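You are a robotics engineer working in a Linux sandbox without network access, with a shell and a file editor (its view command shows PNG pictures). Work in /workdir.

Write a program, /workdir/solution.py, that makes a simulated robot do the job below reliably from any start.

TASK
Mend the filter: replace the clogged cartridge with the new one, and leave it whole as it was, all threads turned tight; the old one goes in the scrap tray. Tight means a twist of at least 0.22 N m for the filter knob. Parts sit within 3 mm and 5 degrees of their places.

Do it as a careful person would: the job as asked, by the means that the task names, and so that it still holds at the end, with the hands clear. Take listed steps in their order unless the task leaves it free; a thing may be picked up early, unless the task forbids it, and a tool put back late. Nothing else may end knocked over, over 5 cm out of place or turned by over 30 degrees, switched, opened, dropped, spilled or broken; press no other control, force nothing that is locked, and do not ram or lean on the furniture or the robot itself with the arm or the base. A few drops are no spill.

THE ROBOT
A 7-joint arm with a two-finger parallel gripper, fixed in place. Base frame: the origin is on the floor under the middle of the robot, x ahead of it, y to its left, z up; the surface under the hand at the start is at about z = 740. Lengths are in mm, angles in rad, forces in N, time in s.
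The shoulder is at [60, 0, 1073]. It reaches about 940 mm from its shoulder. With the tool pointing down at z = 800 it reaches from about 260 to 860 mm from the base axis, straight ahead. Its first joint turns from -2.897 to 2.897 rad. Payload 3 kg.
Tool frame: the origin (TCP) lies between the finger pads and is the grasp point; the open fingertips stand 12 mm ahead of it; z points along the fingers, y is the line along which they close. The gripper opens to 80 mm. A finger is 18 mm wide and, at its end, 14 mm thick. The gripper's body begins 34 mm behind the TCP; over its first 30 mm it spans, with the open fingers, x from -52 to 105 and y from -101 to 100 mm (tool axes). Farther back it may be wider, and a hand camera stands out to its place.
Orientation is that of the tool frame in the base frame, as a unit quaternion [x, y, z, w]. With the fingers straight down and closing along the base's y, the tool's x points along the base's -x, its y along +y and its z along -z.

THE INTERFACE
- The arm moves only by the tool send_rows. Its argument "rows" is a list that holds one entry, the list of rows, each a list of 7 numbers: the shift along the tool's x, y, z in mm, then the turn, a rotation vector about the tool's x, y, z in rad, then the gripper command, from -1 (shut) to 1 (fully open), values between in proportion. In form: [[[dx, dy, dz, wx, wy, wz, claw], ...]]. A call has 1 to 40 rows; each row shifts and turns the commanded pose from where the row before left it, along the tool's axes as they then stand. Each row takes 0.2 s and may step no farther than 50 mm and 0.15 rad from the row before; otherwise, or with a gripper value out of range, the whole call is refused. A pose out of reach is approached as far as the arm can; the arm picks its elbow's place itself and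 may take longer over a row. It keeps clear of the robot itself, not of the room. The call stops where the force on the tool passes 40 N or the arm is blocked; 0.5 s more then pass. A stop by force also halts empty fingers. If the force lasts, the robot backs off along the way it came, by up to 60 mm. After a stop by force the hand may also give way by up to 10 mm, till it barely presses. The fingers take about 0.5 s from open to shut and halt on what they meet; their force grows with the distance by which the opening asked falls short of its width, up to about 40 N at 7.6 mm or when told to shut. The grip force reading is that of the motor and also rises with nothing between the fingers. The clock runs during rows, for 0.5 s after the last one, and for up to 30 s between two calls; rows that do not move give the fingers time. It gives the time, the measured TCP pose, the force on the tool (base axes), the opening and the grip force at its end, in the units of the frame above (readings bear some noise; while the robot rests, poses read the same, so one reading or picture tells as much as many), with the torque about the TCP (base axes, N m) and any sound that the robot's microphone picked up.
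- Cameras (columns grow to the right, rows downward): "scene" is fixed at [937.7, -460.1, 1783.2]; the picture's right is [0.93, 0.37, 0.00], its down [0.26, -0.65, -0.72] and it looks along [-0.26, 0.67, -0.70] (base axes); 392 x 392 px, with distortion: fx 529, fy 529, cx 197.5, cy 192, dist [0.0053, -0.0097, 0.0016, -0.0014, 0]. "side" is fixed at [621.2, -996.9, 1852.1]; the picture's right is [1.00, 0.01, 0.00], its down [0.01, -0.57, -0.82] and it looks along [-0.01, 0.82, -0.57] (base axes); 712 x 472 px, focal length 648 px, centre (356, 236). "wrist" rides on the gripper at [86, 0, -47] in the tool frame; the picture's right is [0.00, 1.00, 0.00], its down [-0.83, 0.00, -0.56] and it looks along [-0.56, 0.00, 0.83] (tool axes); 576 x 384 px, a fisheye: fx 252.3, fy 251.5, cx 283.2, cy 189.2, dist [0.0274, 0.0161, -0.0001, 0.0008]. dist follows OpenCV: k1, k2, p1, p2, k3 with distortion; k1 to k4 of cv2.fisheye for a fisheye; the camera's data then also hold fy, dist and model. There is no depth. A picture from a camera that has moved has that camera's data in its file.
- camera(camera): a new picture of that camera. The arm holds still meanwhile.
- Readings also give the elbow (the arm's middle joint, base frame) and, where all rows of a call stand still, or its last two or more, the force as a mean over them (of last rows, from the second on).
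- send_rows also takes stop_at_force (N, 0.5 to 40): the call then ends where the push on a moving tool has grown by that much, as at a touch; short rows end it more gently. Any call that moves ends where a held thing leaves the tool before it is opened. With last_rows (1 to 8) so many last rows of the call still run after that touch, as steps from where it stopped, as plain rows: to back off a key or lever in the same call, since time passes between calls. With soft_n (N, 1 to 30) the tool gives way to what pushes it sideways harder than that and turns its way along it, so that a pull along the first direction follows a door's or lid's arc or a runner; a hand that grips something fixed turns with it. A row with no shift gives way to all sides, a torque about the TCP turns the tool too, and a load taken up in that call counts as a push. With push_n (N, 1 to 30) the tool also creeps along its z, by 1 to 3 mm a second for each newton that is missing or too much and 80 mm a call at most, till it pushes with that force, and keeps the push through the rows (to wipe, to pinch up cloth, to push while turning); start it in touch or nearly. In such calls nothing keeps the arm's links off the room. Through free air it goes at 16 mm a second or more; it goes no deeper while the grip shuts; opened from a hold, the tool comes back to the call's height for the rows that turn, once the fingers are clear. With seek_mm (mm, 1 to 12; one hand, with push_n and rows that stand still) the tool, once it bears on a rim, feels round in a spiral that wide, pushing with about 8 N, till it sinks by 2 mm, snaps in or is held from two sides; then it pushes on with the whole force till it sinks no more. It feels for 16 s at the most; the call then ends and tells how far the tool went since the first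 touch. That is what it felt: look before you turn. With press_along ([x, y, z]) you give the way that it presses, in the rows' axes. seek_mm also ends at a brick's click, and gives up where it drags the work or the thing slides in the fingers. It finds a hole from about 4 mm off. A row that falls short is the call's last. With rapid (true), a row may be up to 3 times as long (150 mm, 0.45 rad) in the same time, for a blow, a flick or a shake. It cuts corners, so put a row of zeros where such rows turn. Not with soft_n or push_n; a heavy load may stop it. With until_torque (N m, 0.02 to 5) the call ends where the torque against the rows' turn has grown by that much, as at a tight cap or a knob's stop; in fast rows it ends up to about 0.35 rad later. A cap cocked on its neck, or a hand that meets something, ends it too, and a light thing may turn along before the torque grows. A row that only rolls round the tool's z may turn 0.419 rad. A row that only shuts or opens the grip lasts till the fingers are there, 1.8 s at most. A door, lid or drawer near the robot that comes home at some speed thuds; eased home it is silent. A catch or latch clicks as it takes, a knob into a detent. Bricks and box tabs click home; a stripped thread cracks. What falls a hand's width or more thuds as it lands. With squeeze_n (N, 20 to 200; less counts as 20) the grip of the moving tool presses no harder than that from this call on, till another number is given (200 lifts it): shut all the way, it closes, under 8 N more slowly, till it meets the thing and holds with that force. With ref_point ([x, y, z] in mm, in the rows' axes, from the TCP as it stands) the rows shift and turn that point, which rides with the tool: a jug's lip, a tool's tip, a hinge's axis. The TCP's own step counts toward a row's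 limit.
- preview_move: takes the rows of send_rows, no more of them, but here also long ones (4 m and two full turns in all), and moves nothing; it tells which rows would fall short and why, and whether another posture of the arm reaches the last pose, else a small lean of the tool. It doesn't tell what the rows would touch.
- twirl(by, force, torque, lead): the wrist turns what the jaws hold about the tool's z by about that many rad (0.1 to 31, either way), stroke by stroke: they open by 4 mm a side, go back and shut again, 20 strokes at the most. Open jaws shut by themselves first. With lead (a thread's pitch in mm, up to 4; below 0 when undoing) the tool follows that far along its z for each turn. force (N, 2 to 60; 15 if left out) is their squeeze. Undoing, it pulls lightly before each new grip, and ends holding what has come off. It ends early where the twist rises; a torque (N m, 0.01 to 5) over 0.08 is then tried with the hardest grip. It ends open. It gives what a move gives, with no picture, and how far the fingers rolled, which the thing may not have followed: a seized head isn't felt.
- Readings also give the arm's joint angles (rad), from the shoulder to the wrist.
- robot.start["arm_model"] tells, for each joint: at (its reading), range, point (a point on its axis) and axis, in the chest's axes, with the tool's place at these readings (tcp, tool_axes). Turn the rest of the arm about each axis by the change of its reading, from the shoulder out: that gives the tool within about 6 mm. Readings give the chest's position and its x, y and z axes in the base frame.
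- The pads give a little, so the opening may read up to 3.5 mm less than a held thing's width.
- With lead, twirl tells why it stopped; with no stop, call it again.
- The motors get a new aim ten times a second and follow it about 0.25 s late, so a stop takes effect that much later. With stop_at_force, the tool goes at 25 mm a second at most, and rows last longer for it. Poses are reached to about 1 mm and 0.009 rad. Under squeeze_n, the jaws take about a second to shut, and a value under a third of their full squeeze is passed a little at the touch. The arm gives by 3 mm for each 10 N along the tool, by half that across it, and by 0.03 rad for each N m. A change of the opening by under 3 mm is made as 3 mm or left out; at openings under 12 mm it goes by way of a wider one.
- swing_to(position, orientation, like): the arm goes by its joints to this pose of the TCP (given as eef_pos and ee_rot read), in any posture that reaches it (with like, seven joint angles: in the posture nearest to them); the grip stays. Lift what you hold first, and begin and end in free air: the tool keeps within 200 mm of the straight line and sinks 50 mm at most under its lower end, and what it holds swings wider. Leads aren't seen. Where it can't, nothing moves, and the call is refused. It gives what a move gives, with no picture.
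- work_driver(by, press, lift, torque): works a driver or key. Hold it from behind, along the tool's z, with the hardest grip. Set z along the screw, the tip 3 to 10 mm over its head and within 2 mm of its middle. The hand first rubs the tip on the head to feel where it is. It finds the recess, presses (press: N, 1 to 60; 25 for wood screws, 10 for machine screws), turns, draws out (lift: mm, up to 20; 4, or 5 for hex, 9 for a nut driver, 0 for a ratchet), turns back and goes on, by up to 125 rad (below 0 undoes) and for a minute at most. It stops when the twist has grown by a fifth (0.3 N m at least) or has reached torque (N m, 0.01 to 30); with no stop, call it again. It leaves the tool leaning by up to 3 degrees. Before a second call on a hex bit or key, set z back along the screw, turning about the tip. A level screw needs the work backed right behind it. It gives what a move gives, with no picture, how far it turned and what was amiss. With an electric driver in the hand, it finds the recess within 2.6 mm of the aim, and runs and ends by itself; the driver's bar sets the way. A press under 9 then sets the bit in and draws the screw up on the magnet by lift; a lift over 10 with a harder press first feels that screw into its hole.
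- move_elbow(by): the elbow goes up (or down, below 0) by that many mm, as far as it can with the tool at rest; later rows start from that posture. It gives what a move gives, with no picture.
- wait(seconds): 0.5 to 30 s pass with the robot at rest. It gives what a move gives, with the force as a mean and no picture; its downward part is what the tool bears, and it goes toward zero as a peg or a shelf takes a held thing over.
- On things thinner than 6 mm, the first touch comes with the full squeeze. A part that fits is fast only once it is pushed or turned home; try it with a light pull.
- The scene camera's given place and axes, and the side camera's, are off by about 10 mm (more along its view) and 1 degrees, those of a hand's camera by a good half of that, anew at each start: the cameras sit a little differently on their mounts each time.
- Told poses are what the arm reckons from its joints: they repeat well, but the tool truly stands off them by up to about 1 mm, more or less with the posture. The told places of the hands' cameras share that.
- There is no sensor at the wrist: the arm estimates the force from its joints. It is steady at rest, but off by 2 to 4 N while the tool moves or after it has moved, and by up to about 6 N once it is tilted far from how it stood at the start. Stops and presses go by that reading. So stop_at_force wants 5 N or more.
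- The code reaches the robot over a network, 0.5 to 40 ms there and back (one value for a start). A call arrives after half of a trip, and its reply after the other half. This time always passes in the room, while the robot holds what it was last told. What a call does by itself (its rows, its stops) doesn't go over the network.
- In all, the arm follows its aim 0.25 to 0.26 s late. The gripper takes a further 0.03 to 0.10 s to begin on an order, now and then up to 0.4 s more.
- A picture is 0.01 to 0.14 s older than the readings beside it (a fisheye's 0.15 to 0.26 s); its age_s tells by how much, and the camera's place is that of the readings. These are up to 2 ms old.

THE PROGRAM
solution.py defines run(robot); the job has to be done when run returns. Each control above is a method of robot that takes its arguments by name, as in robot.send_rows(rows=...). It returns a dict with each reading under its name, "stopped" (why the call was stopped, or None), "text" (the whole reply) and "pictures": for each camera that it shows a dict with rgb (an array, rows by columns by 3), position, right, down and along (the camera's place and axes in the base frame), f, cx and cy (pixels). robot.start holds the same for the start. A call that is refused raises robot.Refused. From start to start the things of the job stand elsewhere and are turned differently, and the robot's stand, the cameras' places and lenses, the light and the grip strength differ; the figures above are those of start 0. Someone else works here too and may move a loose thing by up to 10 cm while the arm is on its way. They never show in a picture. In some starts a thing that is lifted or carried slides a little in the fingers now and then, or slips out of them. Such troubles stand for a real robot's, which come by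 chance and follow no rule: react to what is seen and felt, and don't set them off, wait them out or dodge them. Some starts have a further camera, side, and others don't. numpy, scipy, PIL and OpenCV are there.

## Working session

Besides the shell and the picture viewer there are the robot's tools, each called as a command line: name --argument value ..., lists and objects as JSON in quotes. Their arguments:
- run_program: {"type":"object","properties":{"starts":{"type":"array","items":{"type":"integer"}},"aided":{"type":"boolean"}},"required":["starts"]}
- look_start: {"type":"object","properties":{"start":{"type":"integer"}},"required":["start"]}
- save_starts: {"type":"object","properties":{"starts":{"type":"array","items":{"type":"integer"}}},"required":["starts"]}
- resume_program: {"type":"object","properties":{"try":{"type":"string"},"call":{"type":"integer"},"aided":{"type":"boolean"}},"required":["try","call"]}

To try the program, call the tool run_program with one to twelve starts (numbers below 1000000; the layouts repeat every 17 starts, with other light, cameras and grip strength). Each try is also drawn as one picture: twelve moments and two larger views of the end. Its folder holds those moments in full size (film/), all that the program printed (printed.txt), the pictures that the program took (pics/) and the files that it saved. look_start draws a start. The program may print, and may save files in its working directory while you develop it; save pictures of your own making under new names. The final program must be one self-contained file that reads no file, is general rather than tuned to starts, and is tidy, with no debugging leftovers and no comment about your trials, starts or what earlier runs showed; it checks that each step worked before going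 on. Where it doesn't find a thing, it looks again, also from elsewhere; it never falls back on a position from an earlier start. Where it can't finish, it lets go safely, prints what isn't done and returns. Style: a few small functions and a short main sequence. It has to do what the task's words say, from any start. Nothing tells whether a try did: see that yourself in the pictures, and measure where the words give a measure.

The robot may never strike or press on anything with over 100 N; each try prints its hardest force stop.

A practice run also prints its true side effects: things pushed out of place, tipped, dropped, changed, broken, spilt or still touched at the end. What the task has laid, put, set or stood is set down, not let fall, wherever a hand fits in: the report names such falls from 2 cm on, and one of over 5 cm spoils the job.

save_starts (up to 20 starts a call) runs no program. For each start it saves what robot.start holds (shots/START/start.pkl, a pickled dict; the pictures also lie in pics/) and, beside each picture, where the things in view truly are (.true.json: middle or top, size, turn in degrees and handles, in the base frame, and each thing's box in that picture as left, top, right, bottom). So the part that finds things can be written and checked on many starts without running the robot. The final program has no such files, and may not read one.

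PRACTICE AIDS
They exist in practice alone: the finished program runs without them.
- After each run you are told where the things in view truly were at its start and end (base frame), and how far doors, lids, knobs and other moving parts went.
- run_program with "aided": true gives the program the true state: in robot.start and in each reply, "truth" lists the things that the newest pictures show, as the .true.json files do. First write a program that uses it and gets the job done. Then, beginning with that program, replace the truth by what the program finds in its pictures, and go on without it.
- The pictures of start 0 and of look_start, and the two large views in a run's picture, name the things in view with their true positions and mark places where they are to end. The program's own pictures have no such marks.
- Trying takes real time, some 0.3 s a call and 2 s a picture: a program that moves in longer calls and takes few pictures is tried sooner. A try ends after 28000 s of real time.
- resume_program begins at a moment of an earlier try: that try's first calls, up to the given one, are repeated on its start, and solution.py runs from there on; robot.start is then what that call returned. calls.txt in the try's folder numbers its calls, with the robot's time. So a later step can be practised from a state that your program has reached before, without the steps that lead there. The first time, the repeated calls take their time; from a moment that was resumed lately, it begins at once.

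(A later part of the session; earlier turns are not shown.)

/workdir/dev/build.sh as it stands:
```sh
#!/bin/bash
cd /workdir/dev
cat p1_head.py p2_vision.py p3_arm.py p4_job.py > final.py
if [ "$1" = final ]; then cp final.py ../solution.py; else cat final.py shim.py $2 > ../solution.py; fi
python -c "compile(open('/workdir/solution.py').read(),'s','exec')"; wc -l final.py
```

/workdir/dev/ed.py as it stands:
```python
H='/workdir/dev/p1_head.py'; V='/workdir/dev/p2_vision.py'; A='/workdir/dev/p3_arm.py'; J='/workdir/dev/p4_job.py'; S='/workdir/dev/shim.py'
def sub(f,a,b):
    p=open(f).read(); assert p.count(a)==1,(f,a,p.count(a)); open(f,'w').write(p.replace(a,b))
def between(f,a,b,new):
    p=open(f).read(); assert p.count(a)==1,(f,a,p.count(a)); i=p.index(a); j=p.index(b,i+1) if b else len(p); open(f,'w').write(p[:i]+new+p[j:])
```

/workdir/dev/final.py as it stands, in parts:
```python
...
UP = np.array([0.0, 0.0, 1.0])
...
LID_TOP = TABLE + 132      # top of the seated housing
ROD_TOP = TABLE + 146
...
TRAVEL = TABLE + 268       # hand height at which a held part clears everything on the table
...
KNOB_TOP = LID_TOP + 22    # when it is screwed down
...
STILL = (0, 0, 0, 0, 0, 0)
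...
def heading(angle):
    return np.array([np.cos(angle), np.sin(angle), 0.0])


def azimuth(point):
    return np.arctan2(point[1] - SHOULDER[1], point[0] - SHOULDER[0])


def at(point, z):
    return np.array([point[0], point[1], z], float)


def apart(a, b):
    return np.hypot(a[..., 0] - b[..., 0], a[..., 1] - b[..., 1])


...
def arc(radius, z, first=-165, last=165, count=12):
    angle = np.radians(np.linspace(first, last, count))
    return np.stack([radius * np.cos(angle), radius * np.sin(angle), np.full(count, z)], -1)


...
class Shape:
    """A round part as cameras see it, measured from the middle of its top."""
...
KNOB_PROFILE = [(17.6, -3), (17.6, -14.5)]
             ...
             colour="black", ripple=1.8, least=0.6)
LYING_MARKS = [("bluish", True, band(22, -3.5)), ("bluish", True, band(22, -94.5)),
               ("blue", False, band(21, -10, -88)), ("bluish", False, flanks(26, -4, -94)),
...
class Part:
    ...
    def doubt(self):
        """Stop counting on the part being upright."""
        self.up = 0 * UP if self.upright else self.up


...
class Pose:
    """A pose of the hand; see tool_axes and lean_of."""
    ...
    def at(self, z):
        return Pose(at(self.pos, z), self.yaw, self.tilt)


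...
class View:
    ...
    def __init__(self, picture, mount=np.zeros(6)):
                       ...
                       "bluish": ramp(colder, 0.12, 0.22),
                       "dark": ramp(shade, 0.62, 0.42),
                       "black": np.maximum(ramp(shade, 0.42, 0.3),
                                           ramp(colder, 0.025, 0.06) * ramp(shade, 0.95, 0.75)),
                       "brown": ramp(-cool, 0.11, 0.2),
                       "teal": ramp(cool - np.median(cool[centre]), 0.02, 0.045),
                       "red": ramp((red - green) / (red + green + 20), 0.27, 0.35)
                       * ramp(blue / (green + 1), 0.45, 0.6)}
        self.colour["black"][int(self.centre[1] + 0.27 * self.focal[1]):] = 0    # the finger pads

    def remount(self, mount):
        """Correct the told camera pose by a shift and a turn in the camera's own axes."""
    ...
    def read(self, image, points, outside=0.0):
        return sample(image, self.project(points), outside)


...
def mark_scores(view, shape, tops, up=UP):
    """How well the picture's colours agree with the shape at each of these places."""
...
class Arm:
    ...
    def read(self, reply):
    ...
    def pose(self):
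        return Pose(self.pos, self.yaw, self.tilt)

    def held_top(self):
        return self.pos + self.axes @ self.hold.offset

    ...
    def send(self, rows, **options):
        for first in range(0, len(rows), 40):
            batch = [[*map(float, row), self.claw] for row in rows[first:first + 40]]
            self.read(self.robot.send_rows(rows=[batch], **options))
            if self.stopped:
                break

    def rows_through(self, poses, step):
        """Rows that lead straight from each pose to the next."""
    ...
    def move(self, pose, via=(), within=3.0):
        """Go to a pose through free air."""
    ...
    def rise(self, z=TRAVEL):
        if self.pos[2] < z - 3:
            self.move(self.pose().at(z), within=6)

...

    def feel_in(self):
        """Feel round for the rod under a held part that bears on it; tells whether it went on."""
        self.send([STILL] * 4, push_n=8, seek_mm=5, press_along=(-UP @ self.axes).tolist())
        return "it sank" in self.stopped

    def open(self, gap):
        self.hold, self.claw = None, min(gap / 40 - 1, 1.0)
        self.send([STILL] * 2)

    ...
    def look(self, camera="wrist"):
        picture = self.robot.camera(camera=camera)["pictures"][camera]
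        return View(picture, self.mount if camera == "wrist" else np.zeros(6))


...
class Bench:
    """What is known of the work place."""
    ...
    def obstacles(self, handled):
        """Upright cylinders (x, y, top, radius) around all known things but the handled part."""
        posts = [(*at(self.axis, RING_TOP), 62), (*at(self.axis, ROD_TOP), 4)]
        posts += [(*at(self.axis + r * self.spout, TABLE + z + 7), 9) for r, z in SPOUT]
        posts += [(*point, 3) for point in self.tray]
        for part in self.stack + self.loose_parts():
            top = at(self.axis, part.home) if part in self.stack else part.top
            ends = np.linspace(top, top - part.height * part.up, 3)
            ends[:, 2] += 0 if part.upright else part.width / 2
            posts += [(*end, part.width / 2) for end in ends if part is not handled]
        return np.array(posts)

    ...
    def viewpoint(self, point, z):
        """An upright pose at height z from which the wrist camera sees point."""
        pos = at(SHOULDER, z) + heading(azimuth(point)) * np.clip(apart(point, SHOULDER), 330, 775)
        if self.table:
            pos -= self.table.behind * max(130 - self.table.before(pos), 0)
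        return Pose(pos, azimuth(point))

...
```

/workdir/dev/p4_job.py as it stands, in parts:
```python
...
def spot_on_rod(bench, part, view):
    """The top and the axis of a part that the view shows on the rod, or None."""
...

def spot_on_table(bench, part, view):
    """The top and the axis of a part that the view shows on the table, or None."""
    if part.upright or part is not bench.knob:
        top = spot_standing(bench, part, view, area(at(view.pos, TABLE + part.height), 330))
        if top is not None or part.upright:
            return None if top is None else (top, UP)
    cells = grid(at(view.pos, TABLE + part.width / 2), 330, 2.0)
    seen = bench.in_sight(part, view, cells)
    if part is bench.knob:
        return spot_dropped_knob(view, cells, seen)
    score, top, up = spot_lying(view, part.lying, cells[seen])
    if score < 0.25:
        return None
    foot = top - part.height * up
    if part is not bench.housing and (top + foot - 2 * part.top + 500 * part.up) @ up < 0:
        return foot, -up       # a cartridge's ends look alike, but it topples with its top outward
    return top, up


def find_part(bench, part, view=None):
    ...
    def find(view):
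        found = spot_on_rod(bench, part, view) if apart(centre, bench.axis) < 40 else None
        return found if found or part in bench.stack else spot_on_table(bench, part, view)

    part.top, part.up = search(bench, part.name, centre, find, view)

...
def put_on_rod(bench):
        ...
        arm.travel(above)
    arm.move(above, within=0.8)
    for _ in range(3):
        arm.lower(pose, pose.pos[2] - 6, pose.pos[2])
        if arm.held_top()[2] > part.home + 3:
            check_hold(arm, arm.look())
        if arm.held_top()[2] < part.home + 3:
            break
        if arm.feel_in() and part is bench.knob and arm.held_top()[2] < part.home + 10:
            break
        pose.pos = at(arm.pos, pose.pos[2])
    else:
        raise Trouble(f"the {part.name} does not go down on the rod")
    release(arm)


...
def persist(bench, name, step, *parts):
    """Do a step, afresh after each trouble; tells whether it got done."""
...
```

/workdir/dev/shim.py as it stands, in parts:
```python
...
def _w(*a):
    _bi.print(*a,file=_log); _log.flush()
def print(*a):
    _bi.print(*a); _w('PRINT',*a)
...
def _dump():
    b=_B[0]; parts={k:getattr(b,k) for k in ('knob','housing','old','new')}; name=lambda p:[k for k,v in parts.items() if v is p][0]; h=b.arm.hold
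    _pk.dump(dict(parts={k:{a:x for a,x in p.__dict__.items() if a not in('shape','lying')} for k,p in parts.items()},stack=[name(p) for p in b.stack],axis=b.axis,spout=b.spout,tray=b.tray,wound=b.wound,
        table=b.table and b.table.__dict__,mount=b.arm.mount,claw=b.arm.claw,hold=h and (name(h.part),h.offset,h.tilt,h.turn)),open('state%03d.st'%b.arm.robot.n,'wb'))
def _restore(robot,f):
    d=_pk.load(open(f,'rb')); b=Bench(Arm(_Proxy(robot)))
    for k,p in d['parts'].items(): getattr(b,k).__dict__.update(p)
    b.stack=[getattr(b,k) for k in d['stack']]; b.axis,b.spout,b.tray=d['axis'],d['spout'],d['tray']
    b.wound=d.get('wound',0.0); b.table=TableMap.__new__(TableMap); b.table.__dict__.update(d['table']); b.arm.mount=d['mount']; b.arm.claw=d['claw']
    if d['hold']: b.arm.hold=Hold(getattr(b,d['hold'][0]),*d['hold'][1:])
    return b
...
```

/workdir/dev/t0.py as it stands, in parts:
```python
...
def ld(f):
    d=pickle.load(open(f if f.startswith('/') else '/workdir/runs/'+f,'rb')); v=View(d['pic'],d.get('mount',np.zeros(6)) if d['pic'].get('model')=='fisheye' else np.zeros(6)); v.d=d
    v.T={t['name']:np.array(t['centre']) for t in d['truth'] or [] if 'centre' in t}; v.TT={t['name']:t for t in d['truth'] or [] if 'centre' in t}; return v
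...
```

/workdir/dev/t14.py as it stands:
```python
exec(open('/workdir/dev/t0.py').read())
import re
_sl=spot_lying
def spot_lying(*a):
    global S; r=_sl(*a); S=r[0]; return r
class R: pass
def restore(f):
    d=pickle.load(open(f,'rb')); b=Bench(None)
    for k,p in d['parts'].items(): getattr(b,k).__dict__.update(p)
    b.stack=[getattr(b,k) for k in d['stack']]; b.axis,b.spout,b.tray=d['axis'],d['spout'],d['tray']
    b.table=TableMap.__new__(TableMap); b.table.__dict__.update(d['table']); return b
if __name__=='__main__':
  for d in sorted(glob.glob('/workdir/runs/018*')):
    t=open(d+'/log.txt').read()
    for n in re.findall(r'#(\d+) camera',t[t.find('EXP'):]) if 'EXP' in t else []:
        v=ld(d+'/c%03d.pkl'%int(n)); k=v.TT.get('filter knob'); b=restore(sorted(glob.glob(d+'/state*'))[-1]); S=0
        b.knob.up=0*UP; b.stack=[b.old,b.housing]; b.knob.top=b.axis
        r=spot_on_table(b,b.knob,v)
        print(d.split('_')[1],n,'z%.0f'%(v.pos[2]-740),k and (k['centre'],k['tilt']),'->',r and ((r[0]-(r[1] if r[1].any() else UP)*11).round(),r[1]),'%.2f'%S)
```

```bash
cd /workdir/dev && python - <<'E'
exec(open('ed.py').read())
sub(J,'''        if arm.feel_in() and part is bench.knob and arm.held_top()[2] < part.home + 10:
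            break
''','''        arm.feel_in()
        if part is bench.knob and arm.held_top()[2] < part.home + 10:
            break              # it is on, but has slid in the fingers
''')
between(A,'    def feel_in(self):','    def open(self, gap):','''    def feel_in(self):
        """Feel round for the rod under a held part that bears on it."""
        self.send([STILL] * 4, push_n=8, seek_mm=5, press_along=(-UP @ self.axes).tolist())

''')
E
grep -n -E '^>>|#(3[6-9]|4[0-2]) ' ../runs/029_start70008/log.txt | head -14 | cut -c1-160; ls ../runs/029_start70008/*.st | head -7
cat > x_near.py <<'E'

def run(robot):
    import os
    c='/workdir/dev/count.txt'; k=int(open(c).read()) if os.path.exists(c) else 0; open(c,'w').write(str(k+1))
    b=_restore(robot,STATE); arm=b.arm
    d,th=CASES[k%len(CASES)]; way=heading(azimuth(b.axis)+np.radians(th))
    arm.move(arm.pose().at(917)); h=arm.hold
    rows=arm.rows_through([Pose(at(b.axis,917)+(d+24)*way,arm.yaw+0.3)],12)
    arm.hold=None; arm.send(rows[:-2]); arm.claw=42/40-1; arm.send(rows[-2:]+[STILL]*4)
    _w('INJECT',d,th); b.knob.top=at(arm.pos,762); b.knob.doubt()
    arm.rise(); _dump(); arm.look()
    arm.move(b.viewpoint(b.axis+40*heading(azimuth(b.axis)),TRAVEL)); arm.look()
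    if FULL: persist(b,'x',take_off,b.knob); arm.rise(); arm.look()
STATE='/workdir/runs/029_start70008/state039.st'; FULL=False
CASES=[(0,180),(10,150),(20,120),(30,200),(45,180),(10,240),(20,260),(0,90)]
E
rm -f count.txt; ./build.sh dev x_near.py
```

```text
1:>> survey .
42:>> take_off . knob
50:>> unscrew .
60:  #36 twir {'force': 30, 'by': -25, 'lead': -1.0} t134.5 [610.5, -435.4, 891.5] F [-0.8, -0.1, 0.3] Tz -0.03 gap 57.3  fingers rolled: -16.424 | strokes: 7
61:  #37 twir {'force': 30, 'by': -25, 'lead': -1.0} t209.4 [610.2, -435.3, 893.4] F [-0.6, -1.4, -0.4] Tz 0.03 gap 57.1  fingers rolled: -15.533 | strokes: 6
62:  #38 twir {'force': 30, 'by': -25, 'lead': -1.0} t240.0 [610.3, -435.3, 899.3] F [-0.6, -1.5, -1.1] Tz -0.06 gap 37.0 STOP it has come off its thread and is
63:>> grasp . knob
64:  #39 send 2r [0. 0. 0.] c-1.00 {'squeeze_n': 30} t241.0 [610.3, -435.3, 899.2] F [-0.6, -1.2, -1.3] Tz -0.06 gap 37.0  
65:>> park .
67:  #40 send 4r [-0. -0. -9.] c-1.00  t242.3 [610.3, -435.2, 907.7] F [1.8, -1.5, -1.0] Tz -0.05 gap 37.0  
70:  #41 send 35r [-169.3   11.2  137.1] c-1.00  t249.9 [446.3, -384.2, 771.4] F [0.1, -0.9, 0.1] Tz -0.01 gap 37.0  
71:  #42 camera wrist
74:>> stand . [ 446.53 -384.17  740.  ]
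79:>> take_off . housing
../runs/029_start70008/state000.st
../runs/029_start70008/state025.st
../runs/029_start70008/state029.st
../runs/029_start70008/state038.st
../runs/029_start70008/state039.st
../runs/029_start70008/state042.st
../runs/029_start70008/state046.st
1359 final.py
```

resume_program --try "029_start70008" --call 39 --aided true

```text
start 70008: the program ran to its end; ended at 257 s after 8 calls; force stops 0; side effects: none; picture: runs/030_start70008/film.png
truly, at the start (base frame, mm): cartridge middle [648.0, -582.0, 789.0], turned 177.0 degrees; clear filter housing middle [610.0, -435.0, 818.0], turned -90.0 degrees; filter knob middle [610.0, -435.0, 883.0], turned -90.0 degrees; clogged cartridge middle [610.0, -435.0, 813.0], turned -90.0 degrees; scrap tray top [508.0, -151.0, 744.0], turned -74.0 degrees
truly, at the end (base frame, mm): cartridge middle [648.0, -582.0, 789.0], turned 177.0 degrees; clear filter housing middle [610.0, -435.0, 818.0], turned -90.0 degrees; filter knob middle [733.0, -110.0, 754.0], turned -58.0 degrees; clogged cartridge middle [610.0, -435.0, 813.0], turned -90.0 degrees; scrap tray top [508.0, -151.0, 744.0], turned -74.0 degrees; filter base middle [612.0, -444.0, 813.0], turned -90.0 degrees; filter leaflet middle [894.0, -515.0, 873.0], turned -90.0 degrees; torch canister middle [600.0, -730.0, 775.0], turned -90.0 degrees; scrap tray middle [508.0, -151.0, 752.0], turned -74.0 degrees; syrup caddy leaflet middle [896.0, -175.0, 873.0], turned 90.0 degrees; torch basket middle [595.0, -820.0, 775.0], turned -90.0 degrees
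```

resume_program --try "029_start70008" --call 39 --aided true

```text
start 70008: the program ran to its end; ended at 257 s after 8 calls; force stops 0; side effects: none; picture: runs/031_start70008/film.png
truly, at the start (base frame, mm): cartridge middle [648.0, -582.0, 789.0], turned 177.0 degrees; clear filter housing middle [610.0, -435.0, 818.0], turned -90.0 degrees; filter knob middle [610.0, -435.0, 883.0], turned -90.0 degrees; clogged cartridge middle [610.0, -435.0, 813.0], turned -90.0 degrees; scrap tray top [508.0, -151.0, 744.0], turned -74.0 degrees
truly, at the end (base frame, mm): cartridge middle [648.0, -582.0, 789.0], turned 177.0 degrees; clear filter housing middle [610.0, -435.0, 818.0], turned -90.0 degrees; filter knob middle [281.0, -163.0, 758.0], turned -40.0 degrees; clogged cartridge middle [610.0, -435.0, 813.0], turned -90.0 degrees; scrap tray top [508.0, -151.0, 744.0], turned -74.0 degrees; filter base middle [612.0, -444.0, 813.0], turned -90.0 degrees; filter leaflet middle [894.0, -515.0, 873.0], turned -90.0 degrees; torch canister middle [600.0, -730.0, 775.0], turned -90.0 degrees; scrap tray middle [508.0, -151.0, 752.0], turned -74.0 degrees; syrup caddy leaflet middle [896.0, -175.0, 873.0], turned 90.0 degrees; torch basket middle [595.0, -820.0, 775.0], turned -90.0 degrees
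```

resume_program --try "029_start70008" --call 39 --aided true

```text
start 70008: the program ran to its end; ended at 257 s after 8 calls; force stops 0; side effects: none; picture: runs/032_start70008/film.png
truly, at the start (base frame, mm): cartridge middle [648.0, -582.0, 789.0], turned 177.0 degrees; clear filter housing middle [610.0, -435.0, 818.0], turned -90.0 degrees; filter knob middle [610.0, -435.0, 883.0], turned -90.0 degrees; clogged cartridge middle [610.0, -435.0, 813.0], turned -90.0 degrees; scrap tray top [508.0, -151.0, 744.0], turned -74.0 degrees
truly, at the end (base frame, mm): cartridge middle [648.0, -582.0, 789.0], turned 177.0 degrees; clear filter housing middle [610.0, -435.0, 818.0], turned -90.0 degrees; filter knob middle [758.0, -185.0, 751.0], turned 158.0 degrees; clogged cartridge middle [610.0, -435.0, 813.0], turned -90.0 degrees; scrap tray top [508.0, -151.0, 744.0], turned -74.0 degrees; filter base middle [612.0, -444.0, 813.0], turned -90.0 degrees; filter leaflet middle [894.0, -515.0, 873.0], turned -90.0 degrees; torch canister middle [600.0, -730.0, 775.0], turned -90.0 degrees; scrap tray middle [508.0, -151.0, 752.0], turned -74.0 degrees; syrup caddy leaflet middle [896.0, -175.0, 873.0], turned 90.0 degrees; torch basket middle [595.0, -820.0, 775.0], turned -90.0 degrees
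```

resume_program --try "029_start70008" --call 39 --aided true

```text
start 70008: the program ran to its end; ended at 257 s after 8 calls; force stops 0; side effects: none; picture: runs/033_start70008/film.png
truly, at the start (base frame, mm): cartridge middle [648.0, -582.0, 789.0], turned 177.0 degrees; clear filter housing middle [610.0, -435.0, 818.0], turned -90.0 degrees; filter knob middle [610.0, -435.0, 883.0], turned -90.0 degrees; clogged cartridge middle [610.0, -435.0, 813.0], turned -90.0 degrees; scrap tray top [508.0, -151.0, 744.0], turned -74.0 degrees
truly, at the end (base frame, mm): cartridge middle [648.0, -582.0, 789.0], turned 177.0 degrees; clear filter housing middle [610.0, -435.0, 818.0], turned -90.0 degrees; filter knob middle [484.0, -402.0, 754.0], turned 156.0 degrees; clogged cartridge middle [610.0, -435.0, 813.0], turned -90.0 degrees; scrap tray top [508.0, -151.0, 744.0], turned -74.0 degrees; filter base middle [612.0, -444.0, 813.0], turned -90.0 degrees; filter leaflet middle [894.0, -515.0, 873.0], turned -90.0 degrees; torch canister middle [600.0, -730.0, 775.0], turned -90.0 degrees; scrap tray middle [508.0, -151.0, 752.0], turned -74.0 degrees; syrup caddy leaflet middle [896.0, -175.0, 873.0], turned 90.0 degrees; torch basket middle [595.0, -820.0, 775.0], turned -90.0 degrees
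```

resume_program --try "029_start70008" --call 39 --aided true

```text
start 70008: the program ran to its end; ended at 257 s after 8 calls; force stops 0; side effects: none; picture: runs/034_start70008/film.png
truly, at the start (base frame, mm): cartridge middle [648.0, -582.0, 789.0], turned 177.0 degrees; clear filter housing middle [610.0, -435.0, 818.0], turned -90.0 degrees; filter knob middle [610.0, -435.0, 883.0], turned -90.0 degrees; clogged cartridge middle [610.0, -435.0, 813.0], turned -90.0 degrees; scrap tray top [508.0, -151.0, 744.0], turned -74.0 degrees
truly, at the end (base frame, mm):
```

resume_program --try "029_start70008" --call 39 --aided true

```text
start 70008: the program ran to its end; ended at 257 s after 8 calls; force stops 0; side effects: none; picture: runs/035_start70008/film.png
truly, at the start (base frame, mm): cartridge middle [648.0, -582.0, 789.0], turned 177.0 degrees; clear filter housing middle [610.0, -435.0, 818.0], turned -90.0 degrees; filter knob middle [610.0, -435.0, 883.0], turned -90.0 degrees; clogged cartridge middle [610.0, -435.0, 813.0], turned -90.0 degrees; scrap tray top [508.0, -151.0, 744.0], turned -74.0 degrees
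truly, at the end (base frame, mm):
```

resume_program --try "029_start70008" --call 39 --aided true

```text
start 70008: the program ran to its end; ended at 257 s after 8 calls; force stops 0; side effects: none; picture: runs/036_start70008/film.png
truly, at the start (base frame, mm): cartridge middle [648.0, -582.0, 789.0], turned 177.0 degrees; clear filter housing middle [610.0, -435.0, 818.0], turned -90.0 degrees; filter knob middle [610.0, -435.0, 883.0], turned -90.0 degrees; clogged cartridge middle [610.0, -435.0, 813.0], turned -90.0 degrees; scrap tray top [508.0, -151.0, 744.0], turned -74.0 degrees
truly, at the end (base frame, mm): cartridge middle [648.0, -582.0, 789.0], turned 177.0 degrees; clear filter housing middle [610.0, -435.0, 818.0], turned -90.0 degrees; filter knob middle [593.0, -450.0, 883.0], turned -48.0 degrees; clogged cartridge middle [610.0, -435.0, 813.0], turned -90.0 degrees; scrap tray top [508.0, -151.0, 744.0], turned -74.0 degrees; filter base middle [612.0, -444.0, 813.0], turned -90.0 degrees; filter leaflet middle [894.0, -515.0, 873.0], turned -90.0 degrees; torch canister middle [600.0, -730.0, 775.0], turned -90.0 degrees; scrap tray middle [508.0, -151.0, 752.0], turned -74.0 degrees; syrup caddy leaflet middle [896.0, -175.0, 873.0], turned 90.0 degrees; torch basket middle [595.0, -820.0, 775.0], turned -90.0 degrees
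```

resume_program --try "029_start70008" --call 39 --aided true

```text
start 70008: the program ran to its end; ended at 257 s after 8 calls; force stops 0; side effects: none; picture: runs/037_start70008/film.png
truly, at the start (base frame, mm): cartridge middle [648.0, -582.0, 789.0], turned 177.0 degrees; clear filter housing middle [610.0, -435.0, 818.0], turned -90.0 degrees; filter knob middle [610.0, -435.0, 883.0], turned -90.0 degrees; clogged cartridge middle [610.0, -435.0, 813.0], turned -90.0 degrees; scrap tray top [508.0, -151.0, 744.0], turned -74.0 degrees
truly, at the end (base frame, mm): cartridge middle [648.0, -582.0, 789.0], turned 177.0 degrees; clear filter housing middle [610.0, -435.0, 818.0], turned -90.0 degrees; filter knob middle [856.0, -318.0, 761.0], turned -144.0 degrees; clogged cartridge middle [610.0, -435.0, 813.0], turned -90.0 degrees; scrap tray top [508.0, -151.0, 744.0], turned -74.0 degrees; filter base middle [612.0, -444.0, 813.0], turned -90.0 degrees; filter leaflet middle [894.0, -515.0, 873.0], turned -90.0 degrees; torch canister middle [600.0, -730.0, 775.0], turned -90.0 degrees; scrap tray middle [508.0, -151.0, 752.0], turned -74.0 degrees; syrup caddy leaflet middle [896.0, -175.0, 873.0], turned 90.0 degrees; torch basket middle [595.0, -820.0, 775.0], turned -90.0 degrees
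```

```bash
cd /workdir/runs && for d in 03[0-7]_*; do echo $d; grep -E 'INJECT|TRUE|thud' $d/log.txt | grep -o -E 'INJECT.*|K\[[^]]*\] y\S+ t\S+|heard.*|TRUE *$' | tr '\n' ';'; echo; done; cat 034*/log.txt | cut -c1-200
```

```text
030_start70008
heard: thud;INJECT 0 180;K[733.0, -110.0, 754.0] y-58.0 t41;K[733.0, -110.0, 754.0] y-58.0 t41;
031_start70008
heard: thud;INJECT 10 150;K[281.0, -163.0, 758.0] y-40.0 t90;K[281.0, -163.0, 758.0] y-40.0 t90;
032_start70008
INJECT 20 120;K[758.0, -185.0, 751.0] y158.0 t0;K[758.0, -185.0, 751.0] y158.0 t0;
033_start70008
heard: thud;INJECT 30 200;K[484.0, -402.0, 754.0] y156.0 t40;K[484.0, -402.0, 754.0] y156.0 t40;
034_start70008
heard: thud;INJECT 45 180;
035_start70008
heard: thud;INJECT 10 240;
036_start70008
INJECT 20 260;K[593.0, -450.0, 883.0] y-48.0 t0;K[593.0, -450.0, 883.0] y-48.0 t0;
037_start70008
heard: thud;INJECT 0 90;K[856.0, -318.0, 761.0] y-144.0 t90;K[856.0, -318.0, 761.0] y-144.0 t90;
  #1 send 5r [ -0.   -0.  -18.1] c-1.00  t242.5 [610.2, -435.2, 917.2] F [1.0, -1.5, -1.3] Tz -0.09 gap 37.0  
  #2 send 4r [-37.7 -25.2   0.2] c-1.00  t243.8 [574.6, -407.2, 917.0] F [0.2, -1.3, -0.7] Tz -0.01 gap 37.0  
  #3 send 6r [-16.8 -15.3   0.1] c0.05  t245.5 [556.7, -393.8, 916.5] F [1.2, -0.1, 1.0] Tz 0.1 gap 42.1  heard: thud
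INJECT 45 180
  #4 send 7r [ -0.2   0.4 -91.5] c0.05  t247.4 [556.0, -394.2, 1008.3] F [-0.7, -1.7, 0.1] Tz 0.04 gap 42.1  
  #5 camera wrist
  #6 send 40r [ 22.1 -45.1   0.1] c0.05  t256.0 [642.2, -460.8, 1008.2] F [-0.3, -0.2, -0.1] Tz -0.08 gap 42.1  
  #7 send 3r [0. 0. 0.] c0.05  t257.1 [642.2, -460.8, 1008.2] F [-0.3, 0.3, -0.2] Tz -0.04 gap 42.1  
  #8 camera wrist
```

View /workdir/runs/034_start70008/film.png

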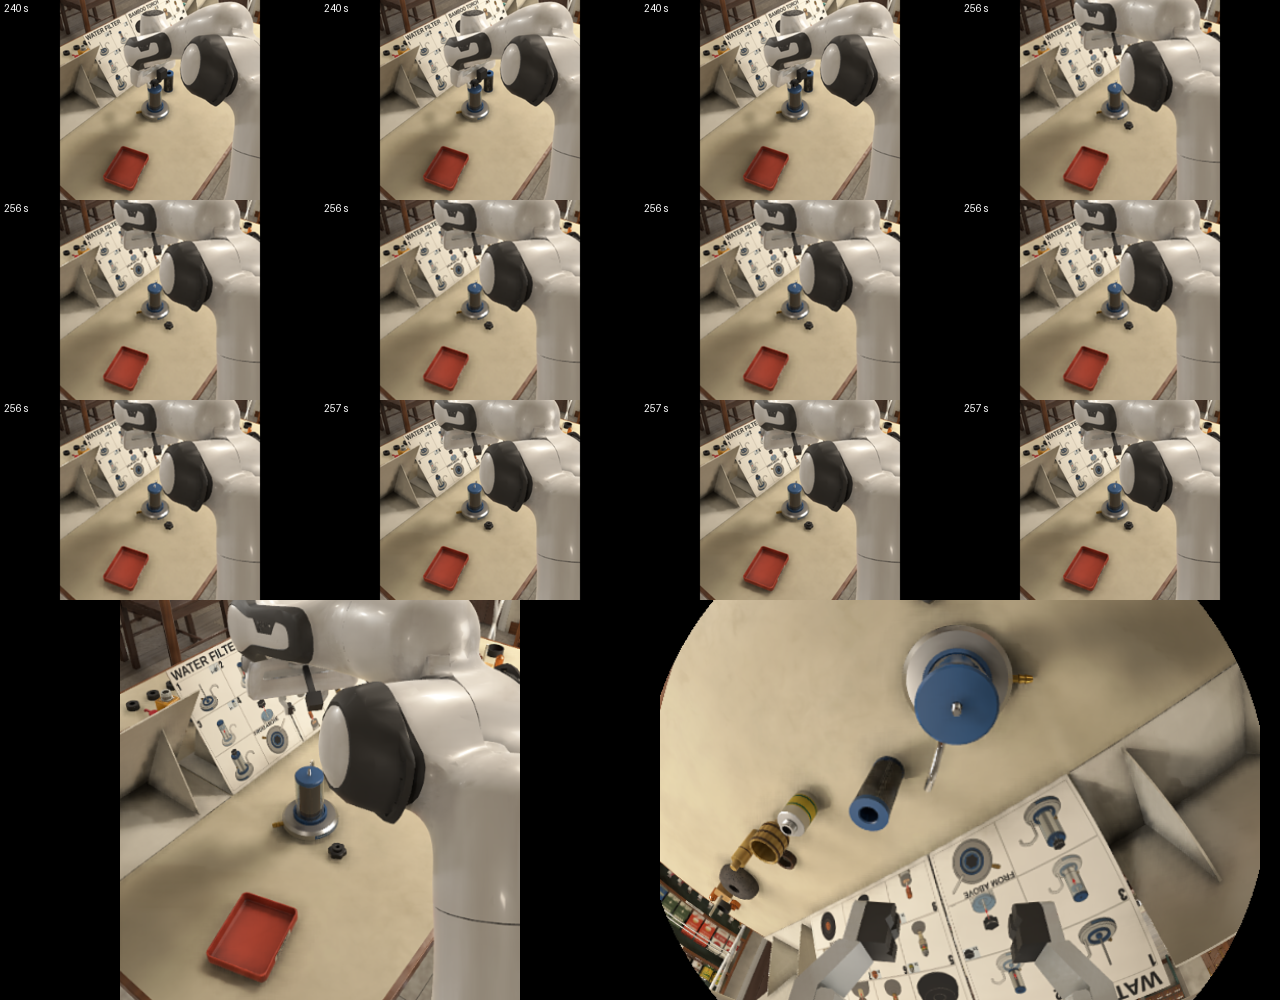

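```bash
cd /workdir/dev && python - <<'E'
exec(open('ed.py').read())
sub(H,'''LYING_MARKS = [''','''KNOB_ON_LID = Shape(KNOB_PROFILE, [("soot", True, np.r_[arc(8, 0), arc(14, -3)]),
                                   ("soot", False, arc(23, -3, 60, 300))])
LYING_MARKS = [''')
sub(V,'''        self.colour["black"][int(self.centre[1] + 0.27 * self.focal[1]):] = 0    # the finger pads
''','''        self.colour["black"][int(self.centre[1] + 0.27 * self.focal[1]):] = 0    # the finger pads
        self.colour["soot"] = self.colour["black"] * (1 - self.colour["blue"])
''')
sub(J,'''def spot_on_table(bench, part, view):''','''def spot_on_lid(bench, view):
    """The top and the axis of the knob if the view shows it on the lid beside the rod, or None."""
    ways = arc(1, 0, 0, 355, 72)
    tops = np.concatenate([at(bench.axis, KNOB_TOP) + radius * ways for radius in range(20, 31, 2)])
    across = view.read(view.colour["blue"], at(bench.axis, LID_TOP) - 24 * ways)
    scores = mark_scores(view, KNOB_ON_LID, tops).reshape(-1, len(ways)) * across
    return (tops[scores.argmax()], UP) if scores.max() > 0.5 else None


def spot_on_table(bench, part, view):''')
sub(J,'''        found = spot_on_rod(bench, part, view) if apart(centre, bench.axis) < 40 else None
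''','''        found = spot_on_rod(bench, part, view) if apart(centre, bench.axis) < 40 else None
        if not found and part is bench.knob and bench.stack[-1:] == [bench.housing]:
            found = spot_on_lid(bench, view)
''')
sub(A,'(*at(self.axis, ROD_TOP), 4)','(*at(self.axis, ROD_TOP), 12)')
E
./build.sh dev x_near.py
cat > t32.py <<'E'
__name__='x'; exec(open('/workdir/dev/t14.py').read())
def sc(b,v):
    ways = arc(1, 0, 0, 355, 72)
    tops = np.concatenate([at(b.axis, KNOB_TOP) + radius * ways for radius in range(20, 31, 2)])
    across = v.read(v.colour["blue"], at(b.axis, LID_TOP) - 24 * ways)
    s = mark_scores(v, KNOB_ON_LID, tops).reshape(-1, len(ways)) * across
    return s.max(),tops[s.argmax()]
b=Bench(None)
pos=[];neg=[];onrod=[]
for f in sorted(glob.glob('/workdir/runs/02[39]*/c*.pkl')+glob.glob('/workdir/runs/03*/c*.pkl')):
    v=ld(f)
    if not v.fisheye or 'clear filter housing' not in v.T or 'filter knob' not in v.T: continue
    Hh,K=v.T['clear filter housing'],v.T['filter knob']
    if abs(Hh[2]-818)>1 or not v.d['mount'].any(): continue
    b.axis=Hh; s,t=sc(b,v)
    if apart(K,Hh)<5: onrod.append((s,f))
    elif abs(K[2]-883)<3 and apart(K,Hh)<32: pos.append((round(s,2),round(apart(t,K),1),f[14:]))
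    else: neg.append((s,f))
print(*pos,sep='\n'); print(len(neg),sorted(neg)[-5:]); print(len(onrod),sorted(onrod)[-5:])
E
python t32.py
```

```text
1373 final.py
(np.float64(0.85), np.float64(2.7), '029_start70007/c046.pkl')
(np.float64(0.81), np.float64(7.9), '029_start70007/c050.pkl')
(np.float64(0.93), np.float64(4.5), '029_start70007/c052.pkl')
(np.float64(0.98), np.float64(3.0), '029_start70007/c054.pkl')
(np.float64(0.89), np.float64(2.2), '029_start70007/c056.pkl')
(np.float64(0.67), np.float64(7.0), '029_start70007/c058.pkl')
(np.float64(0.82), np.float64(1.6), '029_start70007/c060.pkl')
(np.float64(0.89), np.float64(4.2), '029_start70007/c062.pkl')
(np.float64(0.0), np.float64(37.6), '029_start70007/c064.pkl')
(np.float64(0.0), np.float64(37.6), '029_start70007/c066.pkl')
(np.float64(0.69), np.float64(6.0), '029_start70007/c070.pkl')
(np.float64(0.97), np.float64(3.1), '029_start70007/c072.pkl')
(np.float64(0.98), np.float64(2.3), '029_start70007/c074.pkl')
(np.float64(0.79), np.float64(2.2), '029_start70007/c076.pkl')
(np.float64(0.5), np.float64(45.2), '029_start70007/c078.pkl')
(np.float64(0.74), np.float64(4.2), '029_start70007/c080.pkl')
(np.float64(0.94), np.float64(4.5), '029_start70007/c082.pkl')
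(np.float64(0.0), np.float64(37.6), '029_start70007/c084.pkl')
(np.float64(0.75), np.float64(19.9), '029_start70007/c088.pkl')
(np.float64(0.95), np.float64(4.5), '029_start70007/c090.pkl')
(np.float64(1.0), np.float64(3.0), '029_start70007/c092.pkl')
(np.float64(0.77), np.float64(16.6), '029_start70007/c096.pkl')
(np.float64(0.96), np.float64(4.5), '029_start70007/c098.pkl')
(np.float64(0.0), np.float64(37.6), '029_start70007/c100.pkl')
(np.float64(0.0), np.float64(37.6), '029_start70007/c102.pkl')
(np.float64(0.47), np.float64(12.6), '029_start70007/c104.pkl')
(np.float64(0.51), np.float64(22.2), '029_start70007/c108.pkl')
(np.float64(0.92), np.float64(4.5), '029_start70007/c110.pkl')
(np.float64(0.98), np.float64(2.2), '029_start70007/c112.pkl')
(np.float64(0.76), np.float64(19.9), '029_start70007/c116.pkl')
(np.float64(0.96), np.float64(4.5), '029_start70007/c118.pkl')
(np.float64(0.98), np.float64(3.0), '029_start70007/c120.pkl')
(np.float64(0.78), np.float64(16.6), '029_start70007/c124.pkl')
(np.float64(0.96), np.float64(4.5), '029_start70007/c126.pkl')
(np.float64(0.97), np.float64(4.2), '029_start70007/c128.pkl')
(np.float64(0.69), np.float64(21.0), '029_start70007/c132.pkl')
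(np.float64(0.95), np.float64(4.5), '029_start70007/c134.pkl')
(np.float64(0.0), np.float64(37.6), '029_start70007/c136.pkl')
(np.float64(0.0), np.float64(37.6), '029_start70007/c140.pkl')
(np.float64(0.43), np.float64(18.1), '029_start70007/c145.pkl')
(np.float64(0.91), np.float64(4.5), '029_start70007/c147.pkl')
(np.float64(0.98), np.float64(2.2), '029_start70007/c149.pkl')
(np.float64(0.75), np.float64(19.9), '029_start70007/c153.pkl')
(np.float64(0.96), np.float64(4.5), '029_start70007/c155.pkl')
(np.float64(0.0), np.float64(37.6), '029_start70007/c159.pkl')
(np.float64(0.0), np.float64(37.6), '029_start70007/c162.pkl')
(np.float64(0.42), np.float64(22.2), '029_start70007/c166.pkl')
(np.float64(0.86), np.float64(6.2), '029_start70007/c168.pkl')
(np.float64(0.98), np.float64(2.2), '029_start70007/c170.pkl')
(np.float64(0.76), np.float64(18.1), '029_start70007/c174.pkl')
(np.float64(0.97), np.float64(4.5), '029_start70007/c176.pkl')
(np.float64(0.97), np.float64(4.2), '029_start70007/c178.pkl')
(np.float64(0.75), np.float64(19.9), '029_start70007/c182.pkl')
(np.float64(0.95), np.float64(4.5), '029_start70007/c184.pkl')
(np.float64(0.0), np.float64(37.6), '029_start70007/c188.pkl')
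(np.float64(0.0), np.float64(37.6), '029_start70007/c191.pkl')
(np.float64(0.4), np.float64(25.4), '029_start70007/c195.pkl')
(np.float64(0.92), np.float64(4.5), '029_start70007/c197.pkl')
(np.float64(0.97), np.float64(2.2), '029_start70007/c199.pkl')
(np.float64(0.88), np.float64(0.4), '029_start70007/c201.pkl')
(np.float64(0.0), np.float64(19.6), '029_start70007/c203.pkl')
(np.float64(0.89), np.float64(1.8), '029_start70007/c205.pkl')
(np.float64(0.89), np.float64(2.2), '029_start70007/c207.pkl')
(np.float64(0.06), np.float64(7.8), '029_start70007/c209.pkl')
(np.float64(0.0), np.float64(37.6), '029_start70007/c211.pkl')
(np.float64(0.0), np.float64(37.6), '029_start70007/c214.pkl')
(np.float64(0.32), np.float64(23.5), '029_start70007/c218.pkl')
(np.float64(0.84), np.float64(6.2), '029_start70007/c220.pkl')
(np.float64(0.97), np.float64(3.1), '029_start70007/c222.pkl')
(np.float64(0.89), np.float64(3.0), '029_start70007/c224.pkl')
(np.float64(0.0), np.float64(37.6), '029_start70007/c226.pkl')
(np.float64(0.91), np.float64(0.4), '029_start70007/c228.pkl')
(np.float64(0.86), np.float64(2.2), '029_start70007/c230.pkl')
(np.float64(0.42), np.float64(7.8), '029_start70007/c232.pkl')
(np.float64(0.74), np.float64(19.9), '029_start70007/c236.pkl')
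(np.float64(0.97), np.float64(4.5), '029_start70007/c238.pkl')
(np.float64(0.98), np.float64(3.0), '029_start70007/c240.pkl')
(np.float64(0.92), np.float64(0.4), '029_start70007/c242.pkl')
(np.float64(0.56), np.float64(6.1), '029_start70007/c244.pkl')
(np.float64(0.89), np.float64(1.6), '029_start70007/c246.pkl')
(np.float64(0.88), np.float64(3.1), '029_start70007/c248.pkl')
(np.float64(0.0), np.float64(37.6), '029_start70007/c250.pkl')
(np.float64(0.0), np.float64(37.6), '029_start70007/c252.pkl')
(np.float64(0.76), np.float64(5.6), '029_start70007/c256.pkl')
(np.float64(0.94), np.float64(3.1), '029_start70007/c258.pkl')
(np.float64(0.99), np.float64(2.3), '029_start70007/c260.pkl')
(np.float64(0.81), np.float64(2.2), '029_start70007/c262.pkl')
(np.float64(0.56), np.float64(47.3), '029_start70007/c264.pkl')
(np.float64(0.72), np.float64(3.5), '029_start70007/c266.pkl')
(np.float64(0.94), np.float64(4.5), '029_start70007/c268.pkl')
(np.float64(0.0), np.float64(37.6), '029_start70007/c270.pkl')
(np.float64(0.0), np.float64(37.6), '029_start70007/c272.pkl')
(np.float64(0.97), np.float64(4.5), '029_start70007/c276.pkl')
(np.float64(0.0), np.float64(37.6), '029_start70007/c281.pkl')
(np.float64(0.0), np.float64(37.6), '029_start70007/c287.pkl')
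(np.float64(0.94), np.float64(3.1), '029_start70007/c294.pkl')
(np.float64(0.97), np.float64(3.1), '029_start70007/c296.pkl')
(np.float64(0.77), np.float64(3.1), '029_start70007/c298.pkl')
(np.float64(0.5), np.float64(45.2), '029_start70007/c300.pkl')
(np.float64(0.71), np.float64(3.5), '029_start70007/c302.pkl')
(np.float64(0.92), np.float64(3.1), '029_start70007/c304.pkl')
(np.float64(0.1), np.float64(8.8), '029_start70007/c306.pkl')
(np.float64(0.0), np.float64(37.6), '029_start70007/c308.pkl')
(np.float64(0.0), np.float64(37.6), '029_start70007/c310.pkl')
(np.float64(0.95), np.float64(3.0), '029_start70007/c312.pkl')
(np.float64(0.42), np.float64(15.8), '029_start70007/c314.pkl')
(np.float64(0.95), np.float64(3.1), '029_start70007/c318.pkl')
(np.float64(0.99), np.float64(2.3), '029_start70007/c320.pkl')
(np.float64(0.79), np.float64(3.1), '029_start70007/c322.pkl')
(np.float64(0.53), np.float64(44.4), '029_start70007/c324.pkl')
(np.float64(0.73), np.float64(3.5), '029_start70007/c326.pkl')
(np.float64(0.91), np.float64(4.5), '029_start70007/c328.pkl')
(np.float64(0.16), np.float64(8.8), '029_start70007/c330.pkl')
(np.float64(0.0), np.float64(37.6), '029_start70007/c333.pkl')
(np.float64(0.0), np.float64(37.6), '029_start70007/c336.pkl')
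(np.float64(0.95), np.float64(3.0), '029_start70007/c338.pkl')
(np.float64(0.48), np.float64(13.3), '029_start70007/c340.pkl')
(np.float64(0.96), np.float64(3.1), '029_start70007/c344.pkl')
(np.float64(0.98), np.float64(2.3), '029_start70007/c346.pkl')
(np.float64(0.83), np.float64(3.1), '029_start70007/c348.pkl')
(np.float64(0.53), np.float64(44.4), '029_start70007/c350.pkl')
(np.float64(0.74), np.float64(4.2), '029_start70007/c352.pkl')
(np.float64(0.92), np.float64(4.5), '029_start70007/c354.pkl')
(np.float64(0.1), np.float64(8.8), '029_start70007/c356.pkl')
(np.float64(0.0), np.float64(37.6), '029_start70007/c358.pkl')
(np.float64(0.0), np.float64(37.6), '029_start70007/c360.pkl')
(np.float64(0.96), np.float64(3.0), '029_start70007/c362.pkl')
(np.float64(0.56), np.float64(17.7), '029_start70007/c364.pkl')
(np.float64(0.94), np.float64(3.1), '029_start70007/c368.pkl')
(np.float64(0.98), np.float64(3.0), '029_start70007/c370.pkl')
(np.float64(0.81), np.float64(3.1), '029_start70007/c372.pkl')
(np.float64(0.5), np.float64(39.3), '029_start70007/c374.pkl')
(np.float64(0.72), np.float64(3.5), '029_start70007/c376.pkl')
(np.float64(0.92), np.float64(4.5), '029_start70007/c378.pkl')
(np.float64(0.15), np.float64(8.8), '029_start70007/c380.pkl')
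(np.float64(0.0), np.float64(37.6), '029_start70007/c382.pkl')
(np.float64(0.0), np.float64(37.6), '029_start70007/c384.pkl')
(np.float64(0.96), np.float64(3.0), '029_start70007/c386.pkl')
(np.float64(0.48), np.float64(11.4), '029_start70007/c388.pkl')
(np.float64(1.0), np.float64(1.5), '036_start70008/c005.pkl')
(np.float64(0.96), np.float64(2.7), '036_start70008/c008.pkl')
163 [(np.float64(0.5232379745802547), '/workdir/runs/023_start909/c158.pkl'), (np.float64(0.5508076729279523), '/workdir/runs/029_start70003/c178.pkl'), (np.float64(0.5760888259344377), '/workdir/runs/023_start909/c162.pkl'), (np.float64(0.6977456055712672), '/workdir/runs/029_start70010/c139.pkl'), (np.float64(0.8598187594456981), '/workdir/runs/023_start909/c144.pkl')]
179 [(np.float64(0.4358902831150573), '/workdir/runs/029_start70004/c151.pkl'), (np.float64(0.451428085565567), '/workdir/runs/029_start70008/c153.pkl'), (np.float64(0.4523468422646566), '/workdir/runs/029_start70003/c202.pkl'), (np.float64(0.454372746655622), '/workdir/runs/029_start70008/c149.pkl'), (np.float64(0.4669719934463501), '/workdir/runs/029_start70010/c209.pkl')]
```

```bash
cd /workdir/dev && python - <<'E'
exec(open('ed.py').read())
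sub(J,'''    return (tops[scores.argmax()], UP) if scores.max() > 0.5 else None
''','''    steep = apart(view.pos, bench.axis) < view.pos[2] - LID_TOP
    return (tops[scores.argmax()], UP) if steep and scores.max() > 0.65 else None
''')
sub('t32.py',"    b.axis=Hh; s,t=sc(b,v)\n","    b.axis=Hh; s,t=sc(b,v); s=float(s)\n    if apart(v.pos,Hh)>v.pos[2]-872: continue\n")
sub('t32.py',"print(*pos,sep='\\n')","print(sorted((p[0],float(p[1])) for p in pos))")
E
./build.sh dev x_near.py; python t32.py; sed -i 's/FULL=False/FULL=True/' x_near.py; rm count.txt; ./build.sh dev x_near.py
```

```text
1374 final.py
[(0.0, 37.6), (0.0, 37.6), (0.0, 37.6), (0.0, 37.6), (0.0, 37.6), (0.0, 37.6), (0.0, 37.6), (0.0, 37.6), (0.71, 3.5), (0.72, 3.5), (0.72, 3.5), (0.73, 3.5), (0.74, 4.2), (0.74, 4.2), (0.77, 3.1), (0.79, 2.2), (0.79, 3.1), (0.81, 2.2), (0.81, 3.1), (0.82, 1.6), (0.83, 3.1), (0.84, 6.2), (0.85, 2.7), (0.86, 6.2), (0.88, 0.4), (0.89, 1.6), (0.89, 1.8), (0.89, 2.2), (0.89, 3.0), (0.91, 0.4), (0.91, 4.5), (0.92, 0.4), (0.92, 4.5), (0.92, 4.5), (0.93, 4.5), (0.94, 3.1), (0.94, 3.1), (0.94, 3.1), (0.95, 3.0), (0.95, 3.0), (0.95, 3.1), (0.95, 4.5), (0.95, 4.5), (0.95, 4.5), (0.96, 2.7), (0.96, 3.0), (0.96, 3.0), (0.96, 3.1), (0.96, 4.5), (0.96, 4.5), (0.96, 4.5), (0.96, 4.5), (0.97, 2.2), (0.97, 3.1), (0.97, 3.1), (0.97, 3.1), (0.97, 4.2), (0.97, 4.2), (0.97, 4.5), (0.97, 4.5), (0.97, 4.5), (0.98, 2.2), (0.98, 2.2), (0.98, 2.2), (0.98, 2.3), (0.98, 2.3), (0.98, 3.0), (0.98, 3.0), (0.98, 3.0), (0.98, 3.0), (0.99, 2.3), (0.99, 2.3), (1.0, 1.5), (1.0, 3.0)]
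81 [(0.4445160432499051, '/workdir/runs/033_start70008/c008.pkl'), (0.45597782731056213, '/workdir/runs/030_start70008/c008.pkl'), (0.46695639162104996, '/workdir/runs/033_start70008/c005.pkl'), (0.46903327107429504, '/workdir/runs/031_start70008/c008.pkl'), (0.48128071427345276, '/workdir/runs/032_start70008/c008.pkl')]
162 [(0.4358902831150573, '/workdir/runs/029_start70004/c151.pkl'), (0.451428085565567, '/workdir/runs/029_start70008/c153.pkl'), (0.4523468422646566, '/workdir/runs/029_start70003/c202.pkl'), (0.454372746655622, '/workdir/runs/029_start70008/c149.pkl'), (0.4669719934463501, '/workdir/runs/029_start70010/c209.pkl')]
1374 final.py
```

resume_program --try "029_start70008" --call 39 --aided true

```text
start 70008: the program ran to its end; ended at 353 s after 62 calls; force stops 0; side effects: none; picture: runs/038_start70008/film.png
truly, at the start (base frame, mm): cartridge middle [648.0, -582.0, 789.0], turned 177.0 degrees; clear filter housing middle [610.0, -435.0, 818.0], turned -90.0 degrees; filter knob middle [610.0, -435.0, 883.0], turned -90.0 degrees; clogged cartridge middle [610.0, -435.0, 813.0], turned -90.0 degrees; scrap tray top [508.0, -151.0, 744.0], turned -74.0 degrees
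truly, at the end (base frame, mm): cartridge middle [648.0, -582.0, 789.0], turned 177.0 degrees; clear filter housing middle [610.0, -435.0, 818.0], turned -90.0 degrees; filter knob middle [725.0, -105.0, 751.0], turned -51.0 degrees; clogged cartridge middle [610.0, -435.0, 813.0], turned -90.0 degrees; scrap tray top [508.0, -151.0, 744.0], turned -74.0 degrees; syrup caddy leaflet middle [896.0, -175.0, 873.0], turned 90.0 degrees; scrap tray middle [508.0, -151.0, 752.0], turned -74.0 degrees; syrup pump middle [1060.0, -50.0, 819.0], turned 90.0 degrees; filter base middle [612.0, -444.0, 813.0], turned -90.0 degrees; syrup pump middle [1120.0, -50.0, 819.0], turned 90.0 degrees; pump rack middle [1120.0, -50.0, 796.0], turned 180.0 degrees
```

resume_program --try "029_start70008" --call 39 --aided true

```text
start 70008: the program ran to its end; ended at 457 s after 102 calls; force stops 0; side effects: none; picture: runs/039_start70008/film.png
truly, at the start (base frame, mm): cartridge middle [648.0, -582.0, 789.0], turned 177.0 degrees; clear filter housing middle [610.0, -435.0, 818.0], turned -90.0 degrees; filter knob middle [610.0, -435.0, 883.0], turned -90.0 degrees; clogged cartridge middle [610.0, -435.0, 813.0], turned -90.0 degrees; scrap tray top [508.0, -151.0, 744.0], turned -74.0 degrees
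truly, at the end (base frame, mm): cartridge middle [648.0, -582.0, 789.0], turned 177.0 degrees; clear filter housing middle [610.0, -435.0, 818.0], turned -90.0 degrees; filter knob middle [457.0, -354.0, 751.0], turned 41.0 degrees; clogged cartridge middle [610.0, -435.0, 813.0], turned -90.0 degrees; scrap tray top [507.0, -149.0, 744.0], turned -73.0 degrees; filter base middle [612.0, -444.0, 813.0], turned -90.0 degrees; scrap tray middle [507.0, -149.0, 752.0], turned -73.0 degrees
Trying to x: the knob does not stay in view
```

resume_program --try "029_start70008" --call 39 --aided true

```text
start 70008: the program ran to its end; ended at 330 s after 49 calls; force stops 0; side effects: none; picture: runs/040_start70008/film.png
truly, at the start (base frame, mm): cartridge middle [648.0, -582.0, 789.0], turned 177.0 degrees; clear filter housing middle [610.0, -435.0, 818.0], turned -90.0 degrees; filter knob middle [610.0, -435.0, 883.0], turned -90.0 degrees; clogged cartridge middle [610.0, -435.0, 813.0], turned -90.0 degrees; scrap tray top [508.0, -151.0, 744.0], turned -74.0 degrees
truly, at the end (base frame, mm): cartridge middle [648.0, -582.0, 789.0], turned 177.0 degrees; clear filter housing middle [610.0, -435.0, 818.0], turned -90.0 degrees; filter knob middle [760.0, -186.0, 751.0], turned 158.0 degrees; clogged cartridge middle [610.0, -435.0, 813.0], turned -90.0 degrees; scrap tray top [508.0, -151.0, 744.0], turned -74.0 degrees; syrup caddy leaflet middle [896.0, -175.0, 873.0], turned 90.0 degrees; scrap tray middle [508.0, -151.0, 752.0], turned -74.0 degrees; syrup pump middle [1060.0, -50.0, 819.0], turned 90.0 degrees; filter base middle [612.0, -444.0, 813.0], turned -90.0 degrees; filter leaflet middle [894.0, -515.0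, 873.0], turned -90.0 degrees; syrup pump middle [1120.0, -50.0, 819.0], turned 90.0 degrees; pump rack middle [1120.0, -50.0, 796.0], turned 180.0 degrees; syrup caddy middle [1120.0, -285.0, 761.0], turned 90.0 degrees
```

resume_program --try "029_start70008" --call 39 --aided true

```text
start 70008: the program ran to its end; ended at 400 s after 69 calls; force stops 0; side effects: none; picture: runs/041_start70008/film.png
truly, at the start (base frame, mm): cartridge middle [648.0, -582.0, 789.0], turned 177.0 degrees; clear filter housing middle [610.0, -435.0, 818.0], turned -90.0 degrees; filter knob middle [610.0, -435.0, 883.0], turned -90.0 degrees; clogged cartridge middle [610.0, -435.0, 813.0], turned -90.0 degrees; scrap tray top [508.0, -151.0, 744.0], turned -74.0 degrees
truly, at the end (base frame, mm): cartridge middle [648.0, -582.0, 789.0], turned 177.0 degrees; clear filter housing middle [610.0, -435.0, 818.0], turned -90.0 degrees; filter knob middle [457.0, -347.0, 751.0], turned -137.0 degrees; clogged cartridge middle [610.0, -435.0, 813.0], turned -90.0 degrees; scrap tray top [508.0, -150.0, 744.0], turned -74.0 degrees; filter base middle [612.0, -444.0, 813.0], turned -90.0 degrees; scrap tray middle [508.0, -150.0, 752.0], turned -74.0 degrees
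```

resume_program --try "029_start70008" --call 39 --aided true

```text
start 70008: the program ran to its end; ended at 414 s after 74 calls; force stops 0; side effects: none; picture: runs/042_start70008/film.png
truly, at the start (base frame, mm): cartridge middle [648.0, -582.0, 789.0], turned 177.0 degrees; clear filter housing middle [610.0, -435.0, 818.0], turned -90.0 degrees; filter knob middle [610.0, -435.0, 883.0], turned -90.0 degrees; clogged cartridge middle [610.0, -435.0, 813.0], turned -90.0 degrees; scrap tray top [508.0, -151.0, 744.0], turned -74.0 degrees
truly, at the end (base frame, mm): cartridge middle [648.0, -582.0, 789.0], turned 177.0 degrees; clear filter housing middle [610.0, -435.0, 818.0], turned -90.0 degrees; filter knob middle [456.0, -350.0, 751.0], turned -148.0 degrees; clogged cartridge middle [610.0, -435.0, 813.0], turned -90.0 degrees; scrap tray top [508.0, -151.0, 744.0], turned -74.0 degrees; filter base middle [612.0, -444.0, 813.0], turned -90.0 degrees; scrap tray middle [508.0, -151.0, 752.0], turned -74.0 degrees
```

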